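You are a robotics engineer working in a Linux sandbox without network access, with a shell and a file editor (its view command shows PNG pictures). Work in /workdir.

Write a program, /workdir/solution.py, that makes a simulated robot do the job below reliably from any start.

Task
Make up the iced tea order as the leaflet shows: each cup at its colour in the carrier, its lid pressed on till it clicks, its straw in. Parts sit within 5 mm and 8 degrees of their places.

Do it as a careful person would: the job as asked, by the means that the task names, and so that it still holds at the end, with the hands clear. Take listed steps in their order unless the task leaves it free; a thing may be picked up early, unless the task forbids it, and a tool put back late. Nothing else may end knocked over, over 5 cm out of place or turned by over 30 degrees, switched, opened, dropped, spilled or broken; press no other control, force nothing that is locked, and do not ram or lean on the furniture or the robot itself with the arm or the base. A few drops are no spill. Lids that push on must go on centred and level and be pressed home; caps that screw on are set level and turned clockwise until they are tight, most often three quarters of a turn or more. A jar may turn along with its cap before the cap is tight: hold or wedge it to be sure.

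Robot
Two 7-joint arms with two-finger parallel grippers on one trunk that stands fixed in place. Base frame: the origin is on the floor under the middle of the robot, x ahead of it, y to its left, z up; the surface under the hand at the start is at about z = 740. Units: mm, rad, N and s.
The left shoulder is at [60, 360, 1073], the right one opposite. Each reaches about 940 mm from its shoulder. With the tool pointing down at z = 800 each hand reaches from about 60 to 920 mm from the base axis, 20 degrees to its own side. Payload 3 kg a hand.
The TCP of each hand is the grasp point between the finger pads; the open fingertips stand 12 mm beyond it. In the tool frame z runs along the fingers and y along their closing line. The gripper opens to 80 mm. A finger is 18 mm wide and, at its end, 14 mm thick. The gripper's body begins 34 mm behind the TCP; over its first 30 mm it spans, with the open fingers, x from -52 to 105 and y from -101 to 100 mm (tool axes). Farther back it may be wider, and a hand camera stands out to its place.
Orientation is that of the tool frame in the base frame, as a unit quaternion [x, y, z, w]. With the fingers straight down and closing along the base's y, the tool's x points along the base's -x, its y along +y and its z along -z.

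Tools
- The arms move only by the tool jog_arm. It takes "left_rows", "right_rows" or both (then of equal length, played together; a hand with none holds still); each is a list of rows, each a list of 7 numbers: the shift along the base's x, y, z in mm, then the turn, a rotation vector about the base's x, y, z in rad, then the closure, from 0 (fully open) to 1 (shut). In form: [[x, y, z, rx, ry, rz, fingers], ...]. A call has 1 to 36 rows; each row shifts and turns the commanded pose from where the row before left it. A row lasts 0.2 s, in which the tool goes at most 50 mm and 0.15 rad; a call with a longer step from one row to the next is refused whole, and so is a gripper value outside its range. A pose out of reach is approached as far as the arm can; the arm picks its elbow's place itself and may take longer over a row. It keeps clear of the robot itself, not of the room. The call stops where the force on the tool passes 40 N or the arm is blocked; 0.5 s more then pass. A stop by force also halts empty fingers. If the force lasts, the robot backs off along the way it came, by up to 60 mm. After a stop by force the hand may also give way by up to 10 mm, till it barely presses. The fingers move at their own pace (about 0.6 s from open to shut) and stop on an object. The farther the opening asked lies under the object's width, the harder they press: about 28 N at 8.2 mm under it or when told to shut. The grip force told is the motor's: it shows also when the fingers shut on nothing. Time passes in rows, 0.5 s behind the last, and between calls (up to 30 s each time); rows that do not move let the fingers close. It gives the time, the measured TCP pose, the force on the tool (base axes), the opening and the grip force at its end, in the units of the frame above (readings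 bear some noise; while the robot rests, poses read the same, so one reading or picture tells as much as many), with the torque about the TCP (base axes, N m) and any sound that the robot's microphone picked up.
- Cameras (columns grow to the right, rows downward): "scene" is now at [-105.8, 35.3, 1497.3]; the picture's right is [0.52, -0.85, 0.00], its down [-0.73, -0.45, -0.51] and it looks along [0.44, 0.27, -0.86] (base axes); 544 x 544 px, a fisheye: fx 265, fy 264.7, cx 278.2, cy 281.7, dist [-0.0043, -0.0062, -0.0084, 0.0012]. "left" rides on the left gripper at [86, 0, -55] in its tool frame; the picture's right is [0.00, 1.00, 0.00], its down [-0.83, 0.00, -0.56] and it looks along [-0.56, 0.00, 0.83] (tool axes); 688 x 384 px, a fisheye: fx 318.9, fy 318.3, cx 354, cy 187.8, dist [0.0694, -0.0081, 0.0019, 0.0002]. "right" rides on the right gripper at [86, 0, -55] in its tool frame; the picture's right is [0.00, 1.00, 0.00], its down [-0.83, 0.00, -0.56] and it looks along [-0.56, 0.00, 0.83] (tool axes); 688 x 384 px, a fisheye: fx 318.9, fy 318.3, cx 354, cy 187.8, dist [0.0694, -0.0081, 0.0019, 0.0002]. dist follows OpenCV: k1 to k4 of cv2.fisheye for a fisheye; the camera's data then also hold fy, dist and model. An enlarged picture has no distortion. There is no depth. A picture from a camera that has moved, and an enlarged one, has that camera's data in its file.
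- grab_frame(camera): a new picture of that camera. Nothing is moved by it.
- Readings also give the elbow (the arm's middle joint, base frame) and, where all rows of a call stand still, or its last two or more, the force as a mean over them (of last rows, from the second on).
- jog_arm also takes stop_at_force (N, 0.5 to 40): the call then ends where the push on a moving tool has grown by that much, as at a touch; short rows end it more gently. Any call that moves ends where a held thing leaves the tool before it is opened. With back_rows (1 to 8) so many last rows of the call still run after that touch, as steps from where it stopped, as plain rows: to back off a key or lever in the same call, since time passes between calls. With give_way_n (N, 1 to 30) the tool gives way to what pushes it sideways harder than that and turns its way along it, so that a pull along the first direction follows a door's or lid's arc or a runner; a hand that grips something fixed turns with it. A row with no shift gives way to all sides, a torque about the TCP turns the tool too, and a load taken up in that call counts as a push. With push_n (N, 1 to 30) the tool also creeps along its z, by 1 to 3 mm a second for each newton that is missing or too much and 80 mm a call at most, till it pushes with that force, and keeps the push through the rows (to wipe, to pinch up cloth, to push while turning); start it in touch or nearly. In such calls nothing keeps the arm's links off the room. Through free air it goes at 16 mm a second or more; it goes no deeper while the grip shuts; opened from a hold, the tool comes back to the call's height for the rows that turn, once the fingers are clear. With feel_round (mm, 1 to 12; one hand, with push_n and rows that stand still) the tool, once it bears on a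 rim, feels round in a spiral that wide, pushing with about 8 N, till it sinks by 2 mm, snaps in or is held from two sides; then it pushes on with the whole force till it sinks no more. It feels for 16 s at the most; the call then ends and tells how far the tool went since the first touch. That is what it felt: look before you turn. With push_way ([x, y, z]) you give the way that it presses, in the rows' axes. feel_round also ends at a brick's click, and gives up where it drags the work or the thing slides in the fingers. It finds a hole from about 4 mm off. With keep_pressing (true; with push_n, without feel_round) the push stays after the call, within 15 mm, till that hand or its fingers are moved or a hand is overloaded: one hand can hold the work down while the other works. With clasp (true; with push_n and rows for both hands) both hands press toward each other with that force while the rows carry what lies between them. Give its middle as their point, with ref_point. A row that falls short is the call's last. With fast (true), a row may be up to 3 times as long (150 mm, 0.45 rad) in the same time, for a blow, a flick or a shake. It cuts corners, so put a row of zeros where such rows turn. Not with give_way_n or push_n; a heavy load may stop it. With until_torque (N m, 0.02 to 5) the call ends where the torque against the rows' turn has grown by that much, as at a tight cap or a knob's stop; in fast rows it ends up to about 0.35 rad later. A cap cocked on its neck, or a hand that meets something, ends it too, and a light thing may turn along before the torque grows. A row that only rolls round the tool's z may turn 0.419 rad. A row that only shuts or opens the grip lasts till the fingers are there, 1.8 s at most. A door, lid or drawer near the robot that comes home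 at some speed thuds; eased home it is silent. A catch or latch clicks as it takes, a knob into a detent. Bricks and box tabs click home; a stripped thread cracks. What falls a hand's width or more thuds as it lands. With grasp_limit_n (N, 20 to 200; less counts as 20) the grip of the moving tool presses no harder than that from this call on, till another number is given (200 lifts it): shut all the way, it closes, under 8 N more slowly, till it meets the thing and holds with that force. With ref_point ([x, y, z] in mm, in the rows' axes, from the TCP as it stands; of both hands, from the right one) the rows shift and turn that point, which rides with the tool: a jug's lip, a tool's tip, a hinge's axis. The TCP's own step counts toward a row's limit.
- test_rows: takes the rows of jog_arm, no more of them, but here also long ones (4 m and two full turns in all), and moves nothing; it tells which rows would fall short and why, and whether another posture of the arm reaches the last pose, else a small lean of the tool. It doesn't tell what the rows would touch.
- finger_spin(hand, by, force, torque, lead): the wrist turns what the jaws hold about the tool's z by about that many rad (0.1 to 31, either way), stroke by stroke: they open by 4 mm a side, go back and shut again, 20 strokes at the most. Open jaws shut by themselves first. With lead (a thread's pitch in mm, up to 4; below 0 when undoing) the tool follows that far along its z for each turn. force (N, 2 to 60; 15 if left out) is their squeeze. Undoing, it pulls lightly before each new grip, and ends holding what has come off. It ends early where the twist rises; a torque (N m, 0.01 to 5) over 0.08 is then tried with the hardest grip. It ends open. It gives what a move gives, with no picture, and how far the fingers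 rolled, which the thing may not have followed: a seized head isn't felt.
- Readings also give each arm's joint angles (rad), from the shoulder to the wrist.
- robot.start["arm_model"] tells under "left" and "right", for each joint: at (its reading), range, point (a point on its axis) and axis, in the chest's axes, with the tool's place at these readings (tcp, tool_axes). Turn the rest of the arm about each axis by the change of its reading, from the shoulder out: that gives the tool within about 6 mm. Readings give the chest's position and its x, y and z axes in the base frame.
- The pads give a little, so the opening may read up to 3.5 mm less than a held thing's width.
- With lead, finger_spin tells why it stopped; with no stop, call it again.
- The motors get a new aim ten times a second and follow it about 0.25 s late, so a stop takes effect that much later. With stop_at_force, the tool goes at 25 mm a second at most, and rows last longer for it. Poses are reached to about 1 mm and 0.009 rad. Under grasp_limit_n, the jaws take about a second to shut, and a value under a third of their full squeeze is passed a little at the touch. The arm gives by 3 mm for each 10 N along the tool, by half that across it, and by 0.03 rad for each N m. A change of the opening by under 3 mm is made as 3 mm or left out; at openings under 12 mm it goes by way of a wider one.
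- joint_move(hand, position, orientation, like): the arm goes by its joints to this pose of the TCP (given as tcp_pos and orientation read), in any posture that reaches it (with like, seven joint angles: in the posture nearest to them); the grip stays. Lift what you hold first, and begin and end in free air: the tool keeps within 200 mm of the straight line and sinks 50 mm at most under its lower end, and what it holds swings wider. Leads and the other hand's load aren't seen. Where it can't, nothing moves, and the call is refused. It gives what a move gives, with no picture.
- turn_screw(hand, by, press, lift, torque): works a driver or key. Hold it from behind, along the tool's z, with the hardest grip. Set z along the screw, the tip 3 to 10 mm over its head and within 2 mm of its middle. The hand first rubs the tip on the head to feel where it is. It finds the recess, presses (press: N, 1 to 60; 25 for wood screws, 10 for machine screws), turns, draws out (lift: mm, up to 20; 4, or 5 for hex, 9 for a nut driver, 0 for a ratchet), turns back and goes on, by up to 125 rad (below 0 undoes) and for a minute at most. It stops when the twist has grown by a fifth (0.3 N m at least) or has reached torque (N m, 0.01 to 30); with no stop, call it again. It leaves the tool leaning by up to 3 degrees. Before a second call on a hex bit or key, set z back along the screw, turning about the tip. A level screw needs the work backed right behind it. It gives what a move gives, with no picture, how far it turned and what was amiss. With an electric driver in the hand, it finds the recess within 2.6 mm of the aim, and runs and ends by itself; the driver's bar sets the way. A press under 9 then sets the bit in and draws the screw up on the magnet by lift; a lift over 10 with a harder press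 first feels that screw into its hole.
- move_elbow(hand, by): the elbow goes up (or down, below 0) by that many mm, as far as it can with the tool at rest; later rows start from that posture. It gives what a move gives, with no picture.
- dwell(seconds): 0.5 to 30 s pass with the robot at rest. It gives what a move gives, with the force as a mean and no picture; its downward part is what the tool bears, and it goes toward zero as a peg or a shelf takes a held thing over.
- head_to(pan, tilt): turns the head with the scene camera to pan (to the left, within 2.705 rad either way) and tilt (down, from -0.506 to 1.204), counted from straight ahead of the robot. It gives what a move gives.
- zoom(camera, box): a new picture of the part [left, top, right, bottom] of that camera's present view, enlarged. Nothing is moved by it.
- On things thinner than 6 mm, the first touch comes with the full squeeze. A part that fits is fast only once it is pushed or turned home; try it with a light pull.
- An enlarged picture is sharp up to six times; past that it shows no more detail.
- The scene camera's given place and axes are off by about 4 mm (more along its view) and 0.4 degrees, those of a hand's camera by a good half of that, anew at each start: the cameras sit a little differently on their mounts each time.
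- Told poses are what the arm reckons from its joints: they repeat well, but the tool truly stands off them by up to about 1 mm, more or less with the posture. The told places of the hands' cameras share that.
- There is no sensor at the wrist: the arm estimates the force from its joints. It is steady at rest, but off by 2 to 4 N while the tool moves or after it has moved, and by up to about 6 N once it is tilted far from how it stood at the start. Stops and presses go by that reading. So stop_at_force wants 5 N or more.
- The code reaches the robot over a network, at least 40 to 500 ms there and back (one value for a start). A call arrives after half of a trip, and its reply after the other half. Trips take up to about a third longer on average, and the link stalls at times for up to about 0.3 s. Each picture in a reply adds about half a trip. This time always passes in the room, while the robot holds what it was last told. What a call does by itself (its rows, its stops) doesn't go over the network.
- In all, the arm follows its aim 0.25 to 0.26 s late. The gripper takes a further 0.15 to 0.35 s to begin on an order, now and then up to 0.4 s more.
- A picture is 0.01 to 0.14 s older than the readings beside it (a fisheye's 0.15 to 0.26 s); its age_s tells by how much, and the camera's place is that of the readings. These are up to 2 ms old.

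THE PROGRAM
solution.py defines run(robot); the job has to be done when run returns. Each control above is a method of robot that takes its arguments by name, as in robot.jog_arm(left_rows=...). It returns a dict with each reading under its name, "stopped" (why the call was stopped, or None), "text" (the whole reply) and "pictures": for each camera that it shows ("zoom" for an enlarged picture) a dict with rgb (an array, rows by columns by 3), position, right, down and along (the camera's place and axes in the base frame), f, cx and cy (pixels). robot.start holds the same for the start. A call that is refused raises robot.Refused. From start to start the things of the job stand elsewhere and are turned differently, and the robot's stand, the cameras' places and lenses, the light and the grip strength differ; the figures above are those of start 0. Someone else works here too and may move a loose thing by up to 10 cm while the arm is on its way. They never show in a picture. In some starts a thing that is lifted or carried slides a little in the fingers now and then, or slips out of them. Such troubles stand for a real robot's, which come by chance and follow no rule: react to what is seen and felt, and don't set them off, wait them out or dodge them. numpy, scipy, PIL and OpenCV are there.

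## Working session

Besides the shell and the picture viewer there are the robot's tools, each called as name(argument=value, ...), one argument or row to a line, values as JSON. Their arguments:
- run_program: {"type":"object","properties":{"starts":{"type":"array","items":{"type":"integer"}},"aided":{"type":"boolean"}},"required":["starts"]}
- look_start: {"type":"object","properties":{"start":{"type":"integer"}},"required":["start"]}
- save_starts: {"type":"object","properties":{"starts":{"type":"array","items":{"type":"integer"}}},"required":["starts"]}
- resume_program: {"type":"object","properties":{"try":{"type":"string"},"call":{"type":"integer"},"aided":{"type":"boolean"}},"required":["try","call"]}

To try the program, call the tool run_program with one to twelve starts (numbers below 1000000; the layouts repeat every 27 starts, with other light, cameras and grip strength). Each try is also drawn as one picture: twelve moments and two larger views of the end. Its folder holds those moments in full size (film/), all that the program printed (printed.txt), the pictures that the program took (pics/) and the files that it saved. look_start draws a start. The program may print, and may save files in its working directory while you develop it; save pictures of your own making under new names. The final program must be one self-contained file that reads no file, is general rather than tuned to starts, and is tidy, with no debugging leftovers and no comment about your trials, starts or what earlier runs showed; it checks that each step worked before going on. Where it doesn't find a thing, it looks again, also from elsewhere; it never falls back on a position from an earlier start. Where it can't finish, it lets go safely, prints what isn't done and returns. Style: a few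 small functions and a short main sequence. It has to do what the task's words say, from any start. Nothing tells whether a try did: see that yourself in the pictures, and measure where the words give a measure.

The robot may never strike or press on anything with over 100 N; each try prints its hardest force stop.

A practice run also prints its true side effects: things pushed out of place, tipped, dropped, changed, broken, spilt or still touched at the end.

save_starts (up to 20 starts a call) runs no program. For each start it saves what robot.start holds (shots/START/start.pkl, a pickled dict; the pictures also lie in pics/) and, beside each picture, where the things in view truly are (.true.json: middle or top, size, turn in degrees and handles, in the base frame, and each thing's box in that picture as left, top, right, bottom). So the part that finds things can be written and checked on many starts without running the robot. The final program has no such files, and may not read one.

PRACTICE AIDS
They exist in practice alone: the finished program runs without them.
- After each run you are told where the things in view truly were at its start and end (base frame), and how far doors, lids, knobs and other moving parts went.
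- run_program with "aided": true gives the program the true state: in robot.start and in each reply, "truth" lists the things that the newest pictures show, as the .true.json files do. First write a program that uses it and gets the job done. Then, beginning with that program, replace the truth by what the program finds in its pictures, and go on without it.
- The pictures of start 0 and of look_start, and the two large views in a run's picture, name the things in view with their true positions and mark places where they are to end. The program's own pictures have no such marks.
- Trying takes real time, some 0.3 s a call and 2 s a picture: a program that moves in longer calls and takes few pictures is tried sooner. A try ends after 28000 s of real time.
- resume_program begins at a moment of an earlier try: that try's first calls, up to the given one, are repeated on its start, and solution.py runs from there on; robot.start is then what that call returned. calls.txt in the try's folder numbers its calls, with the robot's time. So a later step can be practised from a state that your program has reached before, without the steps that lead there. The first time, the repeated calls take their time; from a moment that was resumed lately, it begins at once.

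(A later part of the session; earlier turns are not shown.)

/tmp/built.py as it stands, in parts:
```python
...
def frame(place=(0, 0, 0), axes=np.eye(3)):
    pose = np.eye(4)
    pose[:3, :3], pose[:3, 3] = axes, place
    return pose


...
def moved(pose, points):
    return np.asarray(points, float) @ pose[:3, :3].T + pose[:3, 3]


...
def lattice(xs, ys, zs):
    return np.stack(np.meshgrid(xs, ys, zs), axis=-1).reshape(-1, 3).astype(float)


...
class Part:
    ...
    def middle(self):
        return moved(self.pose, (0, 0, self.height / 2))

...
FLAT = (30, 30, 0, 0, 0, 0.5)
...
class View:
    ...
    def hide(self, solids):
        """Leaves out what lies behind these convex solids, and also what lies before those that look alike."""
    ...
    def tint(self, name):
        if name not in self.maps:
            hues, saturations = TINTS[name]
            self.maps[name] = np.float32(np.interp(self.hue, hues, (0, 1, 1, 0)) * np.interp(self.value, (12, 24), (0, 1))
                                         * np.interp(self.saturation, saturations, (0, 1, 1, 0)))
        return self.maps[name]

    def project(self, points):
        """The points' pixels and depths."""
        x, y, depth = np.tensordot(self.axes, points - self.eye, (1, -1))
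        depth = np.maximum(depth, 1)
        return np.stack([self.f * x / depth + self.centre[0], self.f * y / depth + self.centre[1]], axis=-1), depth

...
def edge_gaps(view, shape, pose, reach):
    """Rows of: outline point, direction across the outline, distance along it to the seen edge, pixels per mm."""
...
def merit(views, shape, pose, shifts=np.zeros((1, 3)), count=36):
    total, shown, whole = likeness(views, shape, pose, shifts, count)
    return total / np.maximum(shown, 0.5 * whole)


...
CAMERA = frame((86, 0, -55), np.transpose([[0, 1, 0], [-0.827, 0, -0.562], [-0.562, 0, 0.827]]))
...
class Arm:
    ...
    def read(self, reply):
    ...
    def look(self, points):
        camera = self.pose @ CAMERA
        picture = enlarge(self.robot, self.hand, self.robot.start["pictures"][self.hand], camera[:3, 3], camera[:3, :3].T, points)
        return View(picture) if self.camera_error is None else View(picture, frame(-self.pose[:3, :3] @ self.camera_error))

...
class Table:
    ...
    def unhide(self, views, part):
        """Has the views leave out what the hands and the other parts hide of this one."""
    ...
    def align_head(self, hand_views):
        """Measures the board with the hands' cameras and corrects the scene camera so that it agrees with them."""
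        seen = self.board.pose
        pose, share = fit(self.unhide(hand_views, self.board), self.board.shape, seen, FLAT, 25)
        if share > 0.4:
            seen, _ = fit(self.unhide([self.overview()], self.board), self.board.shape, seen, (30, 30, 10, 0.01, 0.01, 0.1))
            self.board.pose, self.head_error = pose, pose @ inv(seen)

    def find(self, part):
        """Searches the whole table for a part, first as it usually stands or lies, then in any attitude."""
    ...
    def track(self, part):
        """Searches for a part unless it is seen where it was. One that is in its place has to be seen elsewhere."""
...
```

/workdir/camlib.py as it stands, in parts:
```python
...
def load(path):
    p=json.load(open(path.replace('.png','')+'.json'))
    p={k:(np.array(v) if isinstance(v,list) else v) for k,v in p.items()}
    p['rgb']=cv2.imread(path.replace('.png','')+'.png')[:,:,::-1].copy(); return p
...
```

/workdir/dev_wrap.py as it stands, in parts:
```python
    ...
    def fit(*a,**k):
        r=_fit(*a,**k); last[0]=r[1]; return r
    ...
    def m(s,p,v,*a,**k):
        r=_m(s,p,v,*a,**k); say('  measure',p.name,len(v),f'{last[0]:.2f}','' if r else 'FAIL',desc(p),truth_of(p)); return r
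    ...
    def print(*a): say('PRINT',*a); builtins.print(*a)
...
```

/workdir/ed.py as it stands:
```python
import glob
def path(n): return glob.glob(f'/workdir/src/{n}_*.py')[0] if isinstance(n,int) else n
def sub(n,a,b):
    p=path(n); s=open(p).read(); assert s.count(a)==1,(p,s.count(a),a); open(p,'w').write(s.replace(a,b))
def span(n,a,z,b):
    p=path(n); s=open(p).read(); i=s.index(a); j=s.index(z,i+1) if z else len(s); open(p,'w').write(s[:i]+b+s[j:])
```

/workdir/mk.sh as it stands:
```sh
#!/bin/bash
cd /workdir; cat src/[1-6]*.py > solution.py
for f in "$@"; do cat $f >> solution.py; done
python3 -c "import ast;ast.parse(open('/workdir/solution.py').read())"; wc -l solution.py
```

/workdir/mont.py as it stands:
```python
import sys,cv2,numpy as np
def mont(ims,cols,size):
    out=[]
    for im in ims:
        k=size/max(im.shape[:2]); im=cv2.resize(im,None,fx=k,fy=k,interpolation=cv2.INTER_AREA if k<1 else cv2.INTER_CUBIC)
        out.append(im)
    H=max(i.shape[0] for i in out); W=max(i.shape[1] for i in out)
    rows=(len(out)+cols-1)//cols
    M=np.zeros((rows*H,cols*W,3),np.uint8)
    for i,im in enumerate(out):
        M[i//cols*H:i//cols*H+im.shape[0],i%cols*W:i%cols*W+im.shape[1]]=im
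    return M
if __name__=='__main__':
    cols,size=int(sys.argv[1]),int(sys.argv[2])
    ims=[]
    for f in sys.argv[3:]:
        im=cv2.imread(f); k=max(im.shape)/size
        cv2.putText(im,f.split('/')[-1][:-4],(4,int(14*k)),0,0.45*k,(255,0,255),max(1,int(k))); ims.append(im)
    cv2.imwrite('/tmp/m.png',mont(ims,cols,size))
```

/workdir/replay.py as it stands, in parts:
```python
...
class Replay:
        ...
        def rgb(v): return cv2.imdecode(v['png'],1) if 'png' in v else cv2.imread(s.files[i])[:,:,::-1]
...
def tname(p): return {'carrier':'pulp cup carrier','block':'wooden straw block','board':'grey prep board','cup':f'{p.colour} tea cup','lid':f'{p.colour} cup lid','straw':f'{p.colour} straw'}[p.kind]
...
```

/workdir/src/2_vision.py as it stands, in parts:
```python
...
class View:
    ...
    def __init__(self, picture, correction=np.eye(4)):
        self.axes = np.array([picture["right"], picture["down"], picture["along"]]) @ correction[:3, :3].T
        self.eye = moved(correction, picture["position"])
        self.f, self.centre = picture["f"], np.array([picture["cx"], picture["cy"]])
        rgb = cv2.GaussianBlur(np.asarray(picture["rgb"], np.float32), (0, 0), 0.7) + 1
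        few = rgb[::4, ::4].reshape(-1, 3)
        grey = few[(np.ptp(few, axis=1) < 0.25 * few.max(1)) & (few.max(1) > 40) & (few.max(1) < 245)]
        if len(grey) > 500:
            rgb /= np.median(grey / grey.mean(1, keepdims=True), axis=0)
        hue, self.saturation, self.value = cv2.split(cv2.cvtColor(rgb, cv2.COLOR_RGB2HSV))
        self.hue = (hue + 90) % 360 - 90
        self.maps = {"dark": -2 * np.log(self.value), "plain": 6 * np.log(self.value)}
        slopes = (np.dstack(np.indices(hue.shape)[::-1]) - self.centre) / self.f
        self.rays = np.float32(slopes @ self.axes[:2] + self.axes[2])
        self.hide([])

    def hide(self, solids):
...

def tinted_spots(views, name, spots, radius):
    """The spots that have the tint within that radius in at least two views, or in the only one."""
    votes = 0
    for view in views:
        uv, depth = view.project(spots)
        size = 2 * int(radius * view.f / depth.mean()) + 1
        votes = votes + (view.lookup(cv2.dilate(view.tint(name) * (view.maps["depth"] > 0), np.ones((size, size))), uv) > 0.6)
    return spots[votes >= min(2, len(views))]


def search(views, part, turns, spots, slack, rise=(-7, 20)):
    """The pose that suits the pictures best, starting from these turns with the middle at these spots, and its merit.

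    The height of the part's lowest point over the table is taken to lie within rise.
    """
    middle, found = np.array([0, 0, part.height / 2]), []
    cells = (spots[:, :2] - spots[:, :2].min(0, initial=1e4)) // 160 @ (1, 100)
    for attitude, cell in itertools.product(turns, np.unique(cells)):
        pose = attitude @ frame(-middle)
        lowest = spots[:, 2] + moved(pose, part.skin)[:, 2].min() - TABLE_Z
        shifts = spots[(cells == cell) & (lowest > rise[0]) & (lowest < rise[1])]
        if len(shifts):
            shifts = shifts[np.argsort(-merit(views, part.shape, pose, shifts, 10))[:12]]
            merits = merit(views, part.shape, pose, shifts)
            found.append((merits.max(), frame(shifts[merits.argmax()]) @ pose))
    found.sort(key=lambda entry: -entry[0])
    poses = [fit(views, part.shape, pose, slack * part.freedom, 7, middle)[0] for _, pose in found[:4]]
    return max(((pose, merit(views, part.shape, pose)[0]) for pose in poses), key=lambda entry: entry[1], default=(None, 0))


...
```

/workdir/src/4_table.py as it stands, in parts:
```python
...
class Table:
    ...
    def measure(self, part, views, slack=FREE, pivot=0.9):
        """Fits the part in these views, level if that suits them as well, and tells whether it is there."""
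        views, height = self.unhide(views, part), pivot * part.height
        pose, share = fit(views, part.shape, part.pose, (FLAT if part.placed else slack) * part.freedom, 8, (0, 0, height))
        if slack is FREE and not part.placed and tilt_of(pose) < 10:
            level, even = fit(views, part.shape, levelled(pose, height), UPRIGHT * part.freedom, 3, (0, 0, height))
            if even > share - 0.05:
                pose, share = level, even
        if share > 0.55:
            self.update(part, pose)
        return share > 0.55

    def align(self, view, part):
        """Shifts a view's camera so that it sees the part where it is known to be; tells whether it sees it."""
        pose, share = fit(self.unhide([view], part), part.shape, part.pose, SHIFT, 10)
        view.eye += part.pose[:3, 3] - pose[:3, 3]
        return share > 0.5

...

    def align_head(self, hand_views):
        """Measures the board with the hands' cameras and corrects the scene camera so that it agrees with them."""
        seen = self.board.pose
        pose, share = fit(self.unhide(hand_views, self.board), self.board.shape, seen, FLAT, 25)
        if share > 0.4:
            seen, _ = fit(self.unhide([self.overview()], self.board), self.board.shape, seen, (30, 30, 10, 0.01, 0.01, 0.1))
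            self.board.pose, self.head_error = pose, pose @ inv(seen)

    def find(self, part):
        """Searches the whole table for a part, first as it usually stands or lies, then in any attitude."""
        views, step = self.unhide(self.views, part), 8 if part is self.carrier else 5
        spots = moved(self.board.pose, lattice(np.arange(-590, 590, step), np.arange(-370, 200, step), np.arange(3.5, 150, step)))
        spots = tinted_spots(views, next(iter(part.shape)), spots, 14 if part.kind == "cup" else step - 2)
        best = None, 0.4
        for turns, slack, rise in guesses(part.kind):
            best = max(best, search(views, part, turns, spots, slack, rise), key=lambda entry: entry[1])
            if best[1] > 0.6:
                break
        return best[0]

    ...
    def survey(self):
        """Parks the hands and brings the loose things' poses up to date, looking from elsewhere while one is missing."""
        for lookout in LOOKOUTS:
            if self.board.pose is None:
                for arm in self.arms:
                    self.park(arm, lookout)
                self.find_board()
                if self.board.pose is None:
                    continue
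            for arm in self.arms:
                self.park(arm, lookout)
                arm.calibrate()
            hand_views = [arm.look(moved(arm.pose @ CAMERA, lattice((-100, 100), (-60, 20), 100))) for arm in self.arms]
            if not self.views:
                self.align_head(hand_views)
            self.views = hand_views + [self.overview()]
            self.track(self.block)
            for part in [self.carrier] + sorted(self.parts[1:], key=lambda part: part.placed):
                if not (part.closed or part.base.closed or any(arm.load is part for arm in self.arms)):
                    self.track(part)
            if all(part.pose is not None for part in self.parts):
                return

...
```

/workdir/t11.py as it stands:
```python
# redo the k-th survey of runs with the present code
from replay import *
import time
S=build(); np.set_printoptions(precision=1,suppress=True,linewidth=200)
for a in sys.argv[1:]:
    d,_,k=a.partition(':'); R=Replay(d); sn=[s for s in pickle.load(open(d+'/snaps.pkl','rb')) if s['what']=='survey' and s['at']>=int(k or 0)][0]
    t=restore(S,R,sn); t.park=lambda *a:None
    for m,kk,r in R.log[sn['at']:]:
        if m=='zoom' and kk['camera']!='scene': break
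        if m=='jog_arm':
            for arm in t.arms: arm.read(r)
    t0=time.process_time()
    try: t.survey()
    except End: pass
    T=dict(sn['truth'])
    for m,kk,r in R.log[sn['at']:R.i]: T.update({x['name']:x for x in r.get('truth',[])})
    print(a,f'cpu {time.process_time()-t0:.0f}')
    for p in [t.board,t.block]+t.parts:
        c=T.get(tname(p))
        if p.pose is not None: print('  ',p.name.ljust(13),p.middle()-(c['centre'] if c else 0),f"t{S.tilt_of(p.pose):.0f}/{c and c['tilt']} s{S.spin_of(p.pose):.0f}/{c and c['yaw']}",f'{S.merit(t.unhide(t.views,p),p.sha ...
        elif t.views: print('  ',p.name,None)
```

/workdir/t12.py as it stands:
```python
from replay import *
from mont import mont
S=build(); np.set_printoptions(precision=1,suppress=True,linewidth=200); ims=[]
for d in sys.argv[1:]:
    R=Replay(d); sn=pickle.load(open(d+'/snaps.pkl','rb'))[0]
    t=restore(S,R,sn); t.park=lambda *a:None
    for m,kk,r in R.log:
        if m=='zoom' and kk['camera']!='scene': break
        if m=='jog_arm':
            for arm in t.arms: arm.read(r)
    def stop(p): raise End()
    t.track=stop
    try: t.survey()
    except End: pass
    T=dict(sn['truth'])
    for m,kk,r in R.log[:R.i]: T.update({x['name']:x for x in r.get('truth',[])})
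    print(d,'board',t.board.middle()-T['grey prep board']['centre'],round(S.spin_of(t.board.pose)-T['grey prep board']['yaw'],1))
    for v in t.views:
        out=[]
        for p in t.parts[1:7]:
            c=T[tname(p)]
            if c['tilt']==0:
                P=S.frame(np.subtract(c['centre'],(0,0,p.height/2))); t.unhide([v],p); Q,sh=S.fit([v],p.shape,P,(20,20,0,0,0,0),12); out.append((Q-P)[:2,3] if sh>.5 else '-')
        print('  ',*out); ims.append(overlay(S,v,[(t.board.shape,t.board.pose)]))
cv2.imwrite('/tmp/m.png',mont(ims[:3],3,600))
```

View /tmp/m.png

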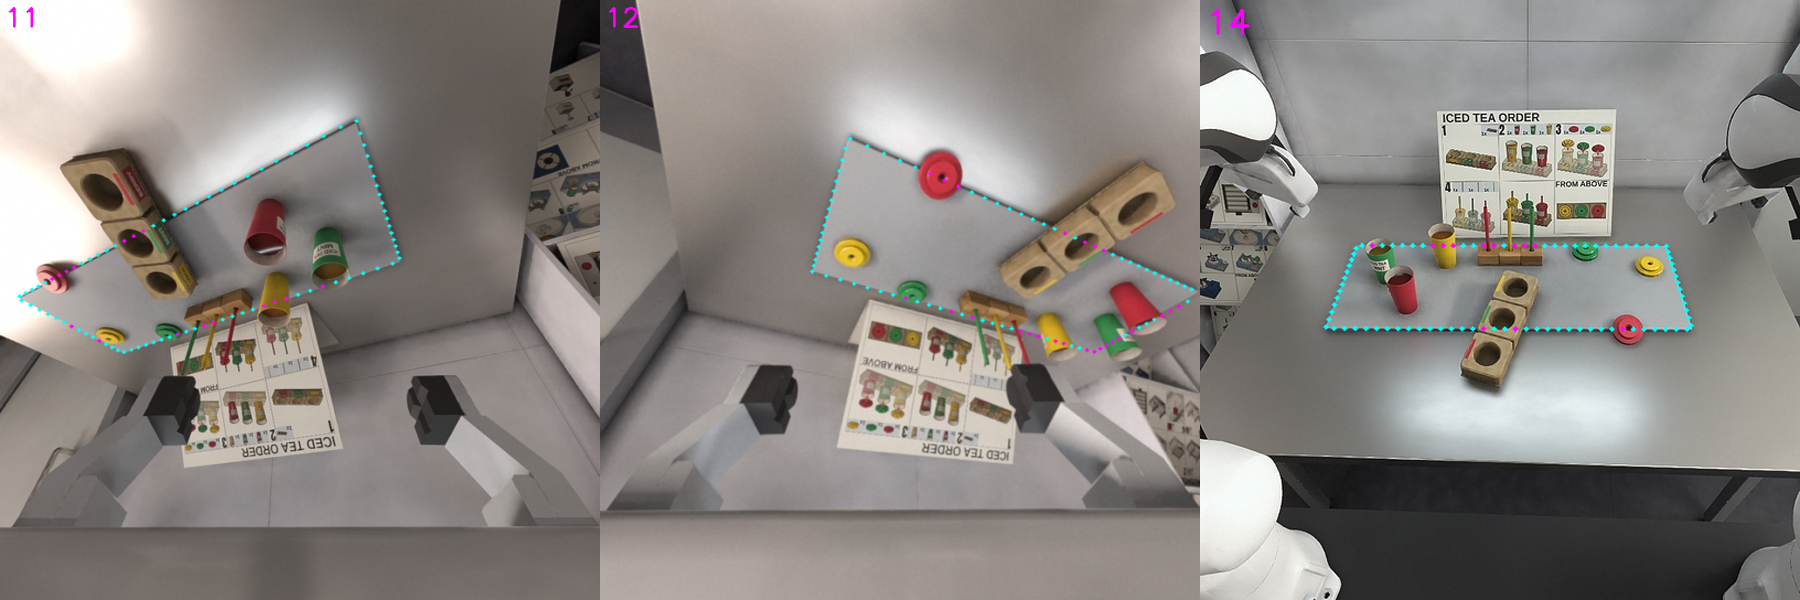

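```bash
cd /workdir && python3 - <<'EOF'
from ed import *
sub(2,'''        self.axes = np.array([picture["right"], picture["down"], picture["along"]]) @ correction[:3, :3].T
        self.eye = moved(correction, picture["position"])
''','''        self.eye, self.axes = picture["position"], np.array([picture["right"], picture["down"], picture["along"]])
''')
sub(2,'''        slopes = (np.dstack(np.indices(hue.shape)[::-1]) - self.centre) / self.f
        self.rays = np.float32(slopes @ self.axes[:2] + self.axes[2])
        self.hide([])
''','''        self.correct(correction)
        self.hide([])

    def correct(self, correction):
        self.eye, self.axes = moved(correction, self.eye), self.axes @ correction[:3, :3].T
        slopes = (np.dstack(np.indices(self.hue.shape)[::-1]) - self.centre) / self.f
        self.rays = np.float32(slopes @ self.axes[:2] + self.axes[2])
''')
sub(2,'def tinted_spots(','''def fit_part(views, part, start, slack, height):
    """As fit, turning about that height. A straw's sides fit anywhere along it, so it is slid to where its ends do."""
    pose, share = fit(views, part.shape, start, slack * part.freedom, 8, (0, 0, height))
    if part.kind == "straw":
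        slides = np.arange(-45, 46, 1.5)
        slide = slides[np.argmax(merit(views, part.shape, pose, np.outer(slides, pose[:3, 2]), 120) - np.abs(slides) / 2000)]
        pose, share = fit(views, part.shape, pose @ frame((0, 0, slide)), slack * part.freedom, 6, (0, 0, height - slide))
    return pose, share


def tinted_spots(''')
sub(2,'fit(views, part.shape, pose, slack * part.freedom, 7, middle)[0]','fit_part(views, part, pose, slack, middle[2])[0]')
sub(4,'fit(views, part.shape, part.pose, (FLAT if part.placed else slack) * part.freedom, 8, (0, 0, height))','fit_part(views, part, part.pose, FLAT if part.placed else slack, height)')
sub(4,'view.eye += part.pose[:3, 3] - pose[:3, 3]','view.correct(part.pose @ inv(pose))')
span(4,'    def align_head(','    def find(','''    def mount_error(self, view, play):
        """The correction, shifting a camera by about that much, that makes it see the board where it is."""
        board, slack = self.board, (play, play, play, 0.01, 0.01, 0.01)
        pose, share = fit(self.unhide([view], board), board.shape, board.pose, slack, 10 + 3 * play, moved(inv(board.pose), view.eye))
        return board.pose @ inv(pose) if share > 0.5 else np.eye(4)

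    def look_around(self):
        """Takes the three cameras' views of the table and makes them agree on the board, as the hands measure it."""
        views = [arm.look(moved(arm.pose @ CAMERA, lattice((-100, 100), (-60, 20), 100))) for arm in self.arms]
        overview = self.overview()
        if not self.views:
            self.board.pose, _ = fit(self.unhide(views, self.board), self.board.shape, self.board.pose, FLAT, 30)
            self.head_error = self.mount_error(overview, 6)
            overview.correct(self.head_error)
        for view in views:
            view.correct(self.mount_error(view, 1))
        self.views = views + [overview]

''')
span(4,'            hand_views = [arm.look','            self.track(self.block)','            self.look_around()\n')
EOF
python3 t12.py runs/012_start21; python3 t11.py runs/012_start21;  ./mk.sh dev_wrap.py
```

```text
runs/012_start21 board [-3.2 -0.5  0. ] 0.7
   [0.  0.4] [-1.3  1.2] [ 0.1 -0.1] [ 2.8 -1.6] [ 2.5 -1.5]
   [-3.  -3.6] [-3.9 -2.5] [-2.4 -0.8] [-1.1 -0. ] [-1.1  1. ]
   [-2.7  0.4] [-2.4  1.6] [-1.3  0.5] [ 1.1 -0.1] [ 0.7 -0.1]
runs/012_start21 cpu 25
   board         [-3.2 -0.5  0. ] t0/0 s-88/-89.0 0.93
   block         [-0.6  0.8  0.5] t0/0 s92/-89.0 0.69
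   carrier       [-0.2 -1.  -2. ] t5/5 s164/164.0 0.68
   red cup       [-1.1  0.6 -2. ] t0/0 s159/159.0 0.84
   green cup     [-1.2  1.  -1.3] t0/0 s-95/-95.0 0.85
   yellow cup    [-1.   0.2 -0. ] t0/0 s66/67.0 0.90
   red lid       [ 0.5 -0.5 -3.1] t16/21 s-105/107.0 0.71
   green lid     [-0.1 -0.2  0.6] t0/0 s-0/93.0 0.97
   yellow lid    [-0.4  0.8  1. ] t0/0 s-0/-95.0 0.96
   red straw     [ -1.4   1.3 -22.8] t0/0 s-0/-89.0 0.86
   green straw   [-0.2  1.2 -4.8] t0/0 s0/-89.0 0.88
   yellow straw  [-0.8  1.  -4.8] t0/0 s0/-89.0 0.85
1111 solution.py
```

```bash
cd /workdir && cat > t13.py <<'EOF'
import sys
name=sys.argv.pop(1)
exec(open('t11.py').read().replace("for p in [t.board,t.block]+t.parts:","for p in [t.by[name]]:"))
from mont import mont
p=t.by[name]; ims=[]; t.unhide(t.views,p)
P=p.pose if p.pose is not None else S.frame(np.subtract(T[tname(p)]['centre'],(0,0,p.height/2)))
for k in (0,1):
  for v in t.views:
    im=np.ascontiguousarray(v.rgb[:,:,::-1]) if k==0 else np.dstack([np.uint8(v.tint(next(iter(p.shape)))*255)]*2+[np.uint8(v.maps['depth']<1e4)*150])
    uv,_=v.project(S.moved(P,p.skin)); c=(uv.min(0)+uv.max(0))/2; h=np.ptp(uv,axis=0).max()/2*1.6
    im=cv2.warpAffine(im,np.array([[190/h,0,190-190/h*c[0]],[0,190/h,190-190/h*c[1]]]),(380,380),flags=cv2.INTER_CUBIC)
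    for u in v.project(S.edge_gaps(v,p.shape,P,2)[:,:3])[0]: cv2.circle(im,tuple(np.int32((u-c)*190/h+190)),1,(255,0,255),-1)
    ims.append(im)
cv2.imwrite('/tmp/m.png',mont(ims,3,380))
if p.kind=='straw': print(S.merit(t.views,p.shape,P,np.outer(np.arange(-12,40,3),P[:3,2]),120)*100)
EOF
python3 t13.py "red straw" runs/012_start21
```

```text
runs/012_start21 cpu 25
   red straw     [ -1.4   1.3 -22.8] t0/0 s-0/-89.0 0.86
[74.2 82.3 82.9 85.4 86.7 83.9 81.3 80.4 79.2 79.  79.7 81.  83.  78.5 70.1 68.1 66.9 65.8]
```

View /tmp/m.png

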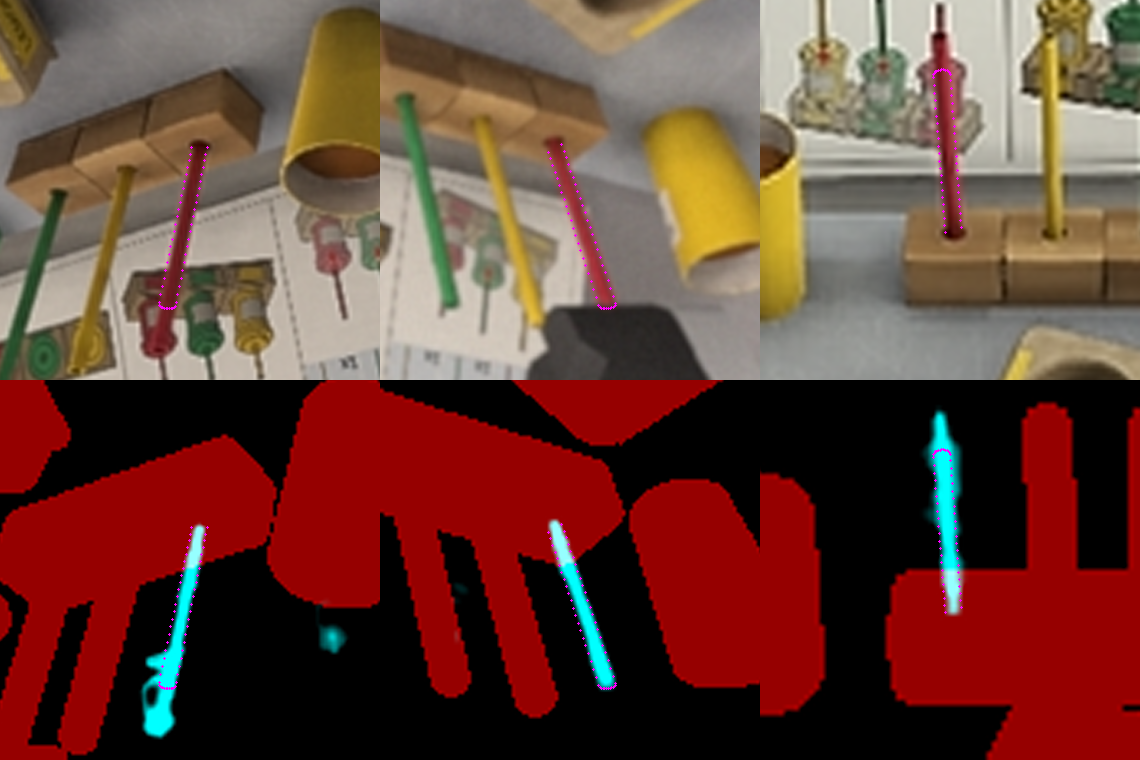

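```bash
cd /workdir && sed -i "s/if m=='zoom' and kk\['camera'\]!='scene': break/if m=='zoom' and kk['camera']=='right': break/" t11.py t12.py && python3 t12.py runs/012_start21; python3 t11.py runs/012_start21
```

```text
runs/012_start21 board [-1.7 -0.8  0. ] 0.9
   [0.7 0.3] [-0.9  1.2] [1. 0.] [ 4.7 -2. ] [ 4.8 -2.4]
   [-2.4 -1.8] [-3.2 -0.4] [-0.8  1.4] [1.9 0.8] [2.2 0.9]
   [-2.1  0.3] [-2.   1.7] [-0.3  0.7] [3.4 0. ] [ 3.3 -0.4]
runs/012_start21 cpu 25
   board         [-1.7 -0.8  0. ] t0/0 s-88/-89.0 0.95
   block         [0.9 1.  0.5] t0/0 s92/-89.0 0.71
   carrier       [ 0.3 -0.6 -1.1] t5/5 s164/164.0 0.70
   red cup       [-1.   0.6 -1.1] t0/0 s159/159.0 0.85
   green cup     [-1.4  1.2 -0.4] t0/0 s-95/-95.0 0.85
   yellow cup    [-0.7  0.6  0.8] t0/0 s66/67.0 0.91
   red lid       [ 2.1 -0.7 -2.5] t15/21 s-105/107.0 0.71
   green lid     [1.8 0.2 1.3] t0/0 s-0/93.0 0.98
   yellow lid    [2.  0.6 1.5] t0/0 s-0/-95.0 0.97
   red straw     [-0.7  1.6  2.8] t0/0 s0/-89.0 0.93
   green straw   [ 0.8  1.5 -3.1] t0/0 s0/-89.0 0.88
   yellow straw  [-0.   1.4  1.4] t0/0 s-0/-89.0 0.87
```

run_program(
  starts=[0,2,8,23],
  aided=true,
)

```text
start 0: the program ran to its end; ended at 632 s after 365 calls; force stops 0; side effects: none; picture: runs/014_start0/film.png
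truly, at the start (base frame, mm): pulp cup carrier middle [599.0, 148.0, 770.0], turned -41.0 degrees; yellow tea cup middle [810.0, 340.0, 800.0], turned -90.0 degrees; yellow straw middle [815.0, 140.0, 832.0], turned -90.0 degrees; green tea cup middle [779.0, 591.0, 765.0], turned -23.0 degrees; green straw middle [815.0, 90.0, 832.0], turned -90.0 degrees; red tea cup middle [539.0, 365.0, 765.0], turned 92.0 degrees; red straw middle [815.0, 190.0, 832.0], turned -90.0 degrees; yellow cup lid middle [785.0, -166.0, 760.0], turned -96.0 degrees; green cup lid middle [857.0, -48.0, 760.0], turned 61.0 degrees; red cup lid middle [716.0, -36.0, 760.0], turned 87.0 degrees; grey prep board middle [740.0, 140.0, 746.0], turned -90.0 degrees; wooden straw block middle [815.0, 140.0, 768.0], turned -90.0 degrees
truly, at the end (base frame, mm): pulp cup carrier middle [688.0, 178.0, 771.0], turned -90.0 degrees; yellow tea cup middle [689.0, 261.0, 804.0], turned -91.0 degrees; yellow straw middle [689.0, 261.0, 835.0], turned -105.0 degrees; green tea cup middle [688.0, 179.0, 804.0], turned -90.0 degrees; green straw middle [688.0, 178.0, 835.0], turned -135.0 degrees; red tea cup middle [688.0, 95.0, 804.0], turned -89.0 degrees; red straw middle [688.0, 95.0, 835.0], turned -47.0 degrees; yellow cup lid middle [689.0, 261.0, 853.0], turned -7.0 degrees; green cup lid middle [688.0, 179.0, 853.0], turned 111.0 degrees; red cup lid middle [688.0, 95.0, 853.0], turned 80.0 degrees
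green cup: it slipped out of the fingers
green lid: the fingers did not close on it
yellow lid: it slipped out of the fingers
yellow straw: it lies otherwise than it seemed
The order is made up.
calls 365 cpu 111

start 2: the program ran to its end; ended at 681 s after 425 calls; force stops 0; side effects: none; picture: runs/014_start2/film.png
truly, at the start (base frame, mm): pulp cup carrier middle [549.0, -39.0, 770.0], turned 83.0 degrees; yellow tea cup middle [804.0, 151.0, 800.0], turned -79.0 degrees; yellow straw middle [760.0, -20.0, 832.0], turned -92.0 degrees; green tea cup middle [694.0, 317.0, 800.0], turned 37.0 degrees; green straw middle [758.0, -70.0, 832.0], turned -92.0 degrees; red tea cup middle [600.0, 157.0, 800.0], turned -137.0 degrees; red straw middle [761.0, 30.0, 832.0], turned -92.0 degrees; yellow cup lid middle [687.0, -352.0, 760.0], turned -169.0 degrees; green cup lid middle [720.0, -153.0, 760.0], turned 87.0 degrees; red cup lid middle [619.0, -216.0, 760.0], turned -92.0 degrees; grey prep board middle [685.0, -18.0, 746.0], turned -92.0 degrees; wooden straw block middle [760.0, -20.0, 768.0], turned -92.0 degrees; cucumber round middle [839.0, -260.0, 1466.0], turned -86.0 degrees; cucumber round middle [839.0, -350.0, 1466.0], turned -89.0 degrees; cherry tomato middle [839.0, -165.0, 1473.0], turned -90.0 degrees
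truly, at the end (base frame, mm): pulp cup carrier middle [627.0, -18.0, 771.0], turned -92.0 degrees; yellow tea cup middle [631.0, 66.0, 804.0], turned -92.0 degrees; yellow straw middle [760.0, -20.0, 832.0], turned -92.0 degrees; green tea cup middle [628.0, -18.0, 804.0], turned -92.0 degrees; green straw middle [629.0, -17.0, 835.0], turned -94.0 degrees; red tea cup middle [626.0, -102.0, 804.0], turned -93.0 degrees; red straw middle [626.0, -101.0, 835.0], turned -93.0 degrees; yellow cup lid middle [687.0, -354.0, 760.0], turned -169.0 degrees; green cup lid middle [628.0, -18.0, 853.0], turned 98.0 degrees; red cup lid middle [626.0, -102.0, 853.0], turned -120.0 degrees
red cup: the fingers did not close on it
yellow lid: no arm can bring it to its place
yellow lid: no arm can bring it to its place
yellow lid: no arm can bring it to its place
yellow lid: no arm can bring it to its place
yellow lid: no arm can bring it to its place
yellow lid: no arm can bring it to its place
yellow lid: no arm can bring it to its place
yellow lid: no arm can bring it to its place
yellow lid: no arm can bring it to its place
Not done: yellow lid, yellow straw
calls 425 cpu 112

start 8: the program ran to its end; ended at 463 s after 273 calls; force stops 0; side effects: none; picture: runs/014_start8/film.png
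truly, at the start (base frame, mm): pulp cup carrier middle [641.0, 164.0, 771.0], turned -80.0 degrees; yellow tea cup middle [854.0, 316.0, 800.0], turned 35.0 degrees; yellow straw middle [815.0, 140.0, 832.0], turned -90.0 degrees; green tea cup middle [789.0, 482.0, 800.0], turned -144.0 degrees; green straw middle [815.0, 90.0, 832.0], turned -90.0 degrees; red tea cup middle [544.0, 370.0, 765.0], turned 89.0 degrees; red straw middle [815.0, 190.0, 832.0], turned -90.0 degrees; yellow cup lid middle [780.0, -142.0, 760.0], turned 12.0 degrees; green cup lid middle [811.0, -48.0, 760.0], turned -169.0 degrees; red cup lid middle [653.0, -95.0, 760.0], turned -13.0 degrees; grey prep board middle [740.0, 140.0, 746.0], turned -90.0 degrees
truly, at the end (base frame, mm): pulp cup carrier middle [684.0, 139.0, 771.0], turned -90.0 degrees; yellow tea cup middle [685.0, 223.0, 804.0], turned -89.0 degrees; yellow straw middle [685.0, 223.0, 835.0], turned -90.0 degrees; green tea cup middle [685.0, 139.0, 804.0], turned -91.0 degrees; green straw middle [685.0, 139.0, 835.0], turned -60.0 degrees; red tea cup middle [685.0, 56.0, 804.0], turned -90.0 degrees; red straw middle [685.0, 57.0, 835.0], turned -75.0 degrees; yellow cup lid middle [685.0, 223.0, 853.0], turned -17.0 degrees; green cup lid middle [685.0, 139.0, 853.0], turned -141.0 degrees; red cup lid middle [685.0, 56.0, 853.0], turned -15.0 degrees
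The order is made up.
calls 273 cpu 72

start 23: the program ran to its end; ended at 448 s after 269 calls; force stops 0; side effects: none; picture: runs/014_start23/film.png
truly, at the start (base frame, mm): pulp cup carrier middle [576.0, 130.0, 771.0], turned 128.0 degrees; yellow tea cup middle [789.0, 288.0, 800.0], turned 20.0 degrees; yellow straw middle [765.0, 128.0, 832.0], turned -90.0 degrees; green tea cup middle [717.0, 396.0, 800.0], turned 59.0 degrees; green straw middle [765.0, 78.0, 832.0], turned -90.0 degrees; red tea cup middle [605.0, 351.0, 800.0], turned 135.0 degrees; red straw middle [765.0, 178.0, 832.0], turned -90.0 degrees; yellow cup lid middle [688.0, -222.0, 760.0], turned -70.0 degrees; green cup lid middle [777.0, -31.0, 760.0], turned 168.0 degrees; red cup lid middle [552.0, -100.0, 758.0], turned 51.0 degrees; grey prep board middle [690.0, 128.0, 746.0], turned -90.0 degrees; wooden straw block middle [765.0, 128.0, 768.0], turned -90.0 degrees
truly, at the end (base frame, mm): pulp cup carrier middle [634.0, 126.0, 771.0], turned -90.0 degrees; yellow tea cup middle [635.0, 210.0, 804.0], turned -90.0 degrees; yellow straw middle [635.0, 210.0, 835.0], turned -90.0 degrees; green tea cup middle [635.0, 127.0, 804.0], turned -89.0 degrees; green straw middle [635.0, 127.0, 835.0], turned -90.0 degrees; red tea cup middle [634.0, 44.0, 804.0], turned -90.0 degrees; red straw middle [633.0, 44.0, 835.0], turned -90.0 degrees; yellow cup lid middle [635.0, 210.0, 853.0], turned -42.0 degrees; green cup lid middle [635.0, 127.0, 853.0], turned -179.0 degrees; red cup lid middle [634.0, 44.0, 853.0], turned 55.0 degrees
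The order is made up.
calls 269 cpu 79
```

```bash
cd /workdir; grep -n -m6 'short' runs/014_start2/trace.txt; grep -c short runs/014_start*/trace.txt; grep -h 'FAIL\|lower False\|CONFIRM.*False' runs/014_start*/trace.txt | cut -c1-150; grep -h 'found' runs/014_start0/trace.txt | cut -c1-130;  grep -B7 -A1 'PRINT' runs/014_start0/trace.txt | grep -v zoom | cut -c1-170 | head -32; python3 - <<'EOF'
import pickle
st,log=pickle.load(open('/workdir/runs/014_start2/log.pkl','rb'))
for i,(m,k,r) in enumerate(log):
    if m=='jog_arm': last=r
    if m=='test_rows' and 'short' in r['text']:
        print(r['text']); print(last['right_joint angles'],last['right_elbow'],last['right_tcp_pos'],last['left_joint angles']); 
        import numpy as np; print(list(k),np.round(list(k.values())[0],2)[:,:6].tolist()); break
EOF
```

```text
188:#180 right hand would fall short: row 5, 6, 7 (row 5: joint 1 at its end (1 is at the shoulder); short by 59.0 mm and 0.052 rad; another posture of the arm reaches the last pose)
189:#181 right hand would fall short: row 5, 6, 7 (row 5: joint 1 at its end (1 is at the shoulder); short by 64.0 mm and 0.087 rad; another posture of the arm reaches the last pose)
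190:#182 right hand would fall short: row 5, 6, 7 (row 5: joint 1 at its end (1 is at the shoulder); short by 64.0 mm and 0.175 rad; another posture of the arm reaches the last pose)
191:#183 right hand would fall short: row 5, 6, 7 (row 5: joint 1 at its end (1 is at the shoulder); short by 26.0 mm and 0.035 rad; another posture of the arm reaches the last pose)
192:#184 right hand would fall short: row 5, 6, 7 (row 5: joint 1 at its end (1 is at the shoulder); short by 9.0 mm and 0.07 rad; another posture of the arm reaches the last pose)
193:#185 right hand would fall short: row 4, 5, 6, 7 (row 4: joint 1 at its end (1 is at the shoulder); short by 17.0 mm and 0.07 rad; another posture of the arm reaches the last pose)
runs/014_start0/trace.txt:3
runs/014_start2/trace.txt:71
runs/014_start23/trace.txt:2
runs/014_start8/trace.txt:6
CONFIRM green cup False [685.3, 177.0, 802.9] t0.7 s-47 | err [-1.7, -1.0, -1.1] T t0 y-29.0
  found block [817.6, 138.1, 768.5] t0.0 s90 [0.69] | err [2.6, -1.9, 0.5] T t0 y-90.0 cpu 1.1
  found carrier [600.3, 145.5, 769.6] t4.9 s-41 [0.74] | err [1.3, -2.5, -0.4] T t5 y-41.0 cpu 7.9
  found red cup [540.5, 363.3, 763.8] t87.3 s101 [0.78] | err [1.5, -1.7, -1.2] T t86 y92.0 cpu 2.8
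  found green cup [780.4, 589.5, 764.5] t86.5 s-78 [0.9] | err [1.4, -1.5, -0.5] T t86 y-23.0 cpu 1.9
  found yellow cup [811.5, 338.2, 800.2] t0.0 s-90 [0.89] | err [1.5, -1.8, 0.2] T t0 y-90.0 cpu 2.2
  found red lid [717.9, -38.3, 761.4] t0.0 s154 [0.98] | err [1.9, -2.3, 1.4] T t0 y87.0 cpu 1.0
  found green lid [859.0, -50.1, 762.3] t0.0 s-0 [0.98] | err [2.0, -2.1, 2.3] T t0 y61.0 cpu 0.8
  found yellow lid [786.9, -167.9, 762.0] t0.0 s0 [0.98] | err [1.9, -1.9, 2.0] T t0 y-96.0 cpu 0.9
  found red straw [816.2, 187.8, 831.2] t0.0 s0 [0.93] | err [1.2, -2.2, -0.8] T t0 y-90.0 cpu 1.1
  found green straw [816.2, 87.6, 830.4] t0.0 s-0 [0.91] | err [1.2, -2.4, -1.6] T t0 y-90.0 cpu 1.1
  found yellow straw [816.1, 137.9, 849.5] t0.0 s-0 [0.91] | err [1.1, -2.1, 17.5] T t0 y-90.0 cpu 1.6
  found carrier [688.8, 176.1, 770.3] t0.0 s-90 [0.72] | err [1.8, -1.9, -0.7] T t0 y-90.0 cpu 7.7
  found green cup [593.5, 600.5, 763.1] t87.1 s-144 [0.89] | err [1.5, -0.5, -1.9] T t86 y-178.0 cpu 1.3
  found carrier [688.9, 176.1, 770.0] t0.0 s-90 [0.7] | err [1.9, -1.9, -1.0] T t0 y-90.0 cpu 7.4
  found green lid [807.1, -62.1, 761.7] t0.0 s103 [0.98] | err [2.1, -2.1, 1.7] T t0 y64.0 cpu 0.9
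  found yellow lid [685.9, -41.0, 760.9] t0.0 s51 [0.98] | err [1.9, -2.0, 0.9] T t0 y-47.0 cpu 1.0
  align green cup 0.70  [-4.8  2.7 -3.6]
  measure green cup 2 0.90  [778.4, 590.3, 765.2] t85.2 s-77 | err [-0.6, -0.7, 0.2] T t86 y-23.0
#69 t143.9 left {'stop_at_force': 6} [776.7, 624.5, 771.8] F [-0.4, -0.3, 3.1] w 76.2 []
  feel 0.5 [ 0.  -0.1  0.5]
#70 t145.8 left {'grasp_limit_n': 22} [776.7, 624.6, 771.9] F [-0.4, -0.3, 3.0] w 56.4 []
PLAN green cup left held set h-26 l56 carrier [0. 0. 4.] spin -90 cpu 0.2
#72 t149.1 left {} [753.6, 510.7, 901.5] F [0.5, 0.2, 0.3] w 32.6 ['heard: thud', 'stopped in row 11 (left hand): the held thing left the tool; the commanded pose is now 
PRINT green cup: it slipped out of the fingers
#73 t150.4 left {'grasp_limit_n': 22} [753.5, 510.9, 901.3] F [0.4, 0.4, 0.2] w 44.5 []
--
PLAN green lid right take h15 l25 set h45 l25 green cup [ 0.  0. 89.] spin 120 cpu 0.3
  measure green lid 1 1.00  [857.8, -49.3, 759.6] t0.0 s-0 | err [0.8, -1.3, -0.4] T t0 y61.0
#196 t356.5 right {'stop_at_force': 6} [858.5, -49.1, 775.9] F [-0.2, -0.9, 0.0] w 58.5 []
  feel 1.0 [ 0.9  0.3 -0.1]
#197 t359.0 right {'grasp_limit_n': 22} [858.5, -49.0, 775.8] F [-0.2, -1.1, -0.1] w 0.0 []
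PRINT green lid: the fingers did not close on it
#198 t360.6 right {'grasp_limit_n': 22} [858.5, -49.0, 775.8] F [-0.2, -1.0, -0.2] w 27.9 []
--
  measure yellow lid 1 0.99  [785.6, -167.7, 760.0] t0.0 s0 | err [0.6, -1.7, 0.0] T t0 y-96.0
#240 t427.0 right {'stop_at_force': 6} [786.1, -167.6, 773.7] F [-0.8, -0.6, -0.9] w 58.1 []
  feel 0.5 [ 0.5  0.1 -0. ]
#241 t428.8 right {'grasp_limit_n': 22} [786.0, -167.7, 773.6] F [-0.9, -0.4, -1.0] w 42.8 []
PLAN yellow lid right held set h45 l0 board [180. -55.  12.] spin 120 cpu 0.3
#243 t432.1 right {} [686.6, -43.1, 838.9] F [-0.2, -0.8, 0.3] w 27.5 ['stopped in row 11 (right hand): the held thing left the tool; the commanded pose is now the measur
PRINT yellow lid: it slipped out of the fingers
#244 t433.5 right {'grasp_limit_n': 22} [686.3, -43.2, 839.1] F [0.4, 0.3, -1.0] w 39.4 []
--
PLAN yellow straw left take h-15 l6 set h-15 l6 yellow lid [  0.   0. -85.] spin 90 cpu 1.0
  measure carrier 1 1.00  [688.4, 177.2, 771.0] t0.0 s-90 | err [0.4, -0.8, -0.0] T t0 y-90.0
  align carrier 0.74  [-3.  -1.1 -0.4]
  measure yellow straw 2 0.93  [816.7, 138.7, 828.1] t0.0 s-0 | err [1.7, -1.3, -3.9] T t0 y-90.0
PRINT yellow straw: it lies otherwise than it seemed
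right hand would fall short: row 5, 6, 7 (row 5: joint 1 at its end (1 is at the shoulder); short by 59.0 mm and 0.052 rad; another posture of the arm reaches the last pose)
[2.241, -1.145, -2.107, 1.796, -1.203, 0.998, 0.559] [305.0, -554.9, 1165.0] [686.4, -352.0, 773.2] [0.232, -0.508, -0.134, 2.539, 0.023, 0.873, -0.347]
['right_rows'] [[0.0, 0.0, 100.0, -0.0, -0.0, -0.0], [-7.67, 108.07, 14.96, 0.0, 0.0, 0.1], [-7.67, 108.07, 14.96, 0.0, 0.0, 0.1], [-7.67, 108.07, 14.96, 0.0, 0.0, 0.1], [-7.67, 108.07, 14.96, 0.0, 0.0, 0.1], [0.0, 0.0, 0.0, -0.0, -0.0, 0.0], [-26.38, -14.29, -66.0, 0.0, 0.0, 0.0]]
```

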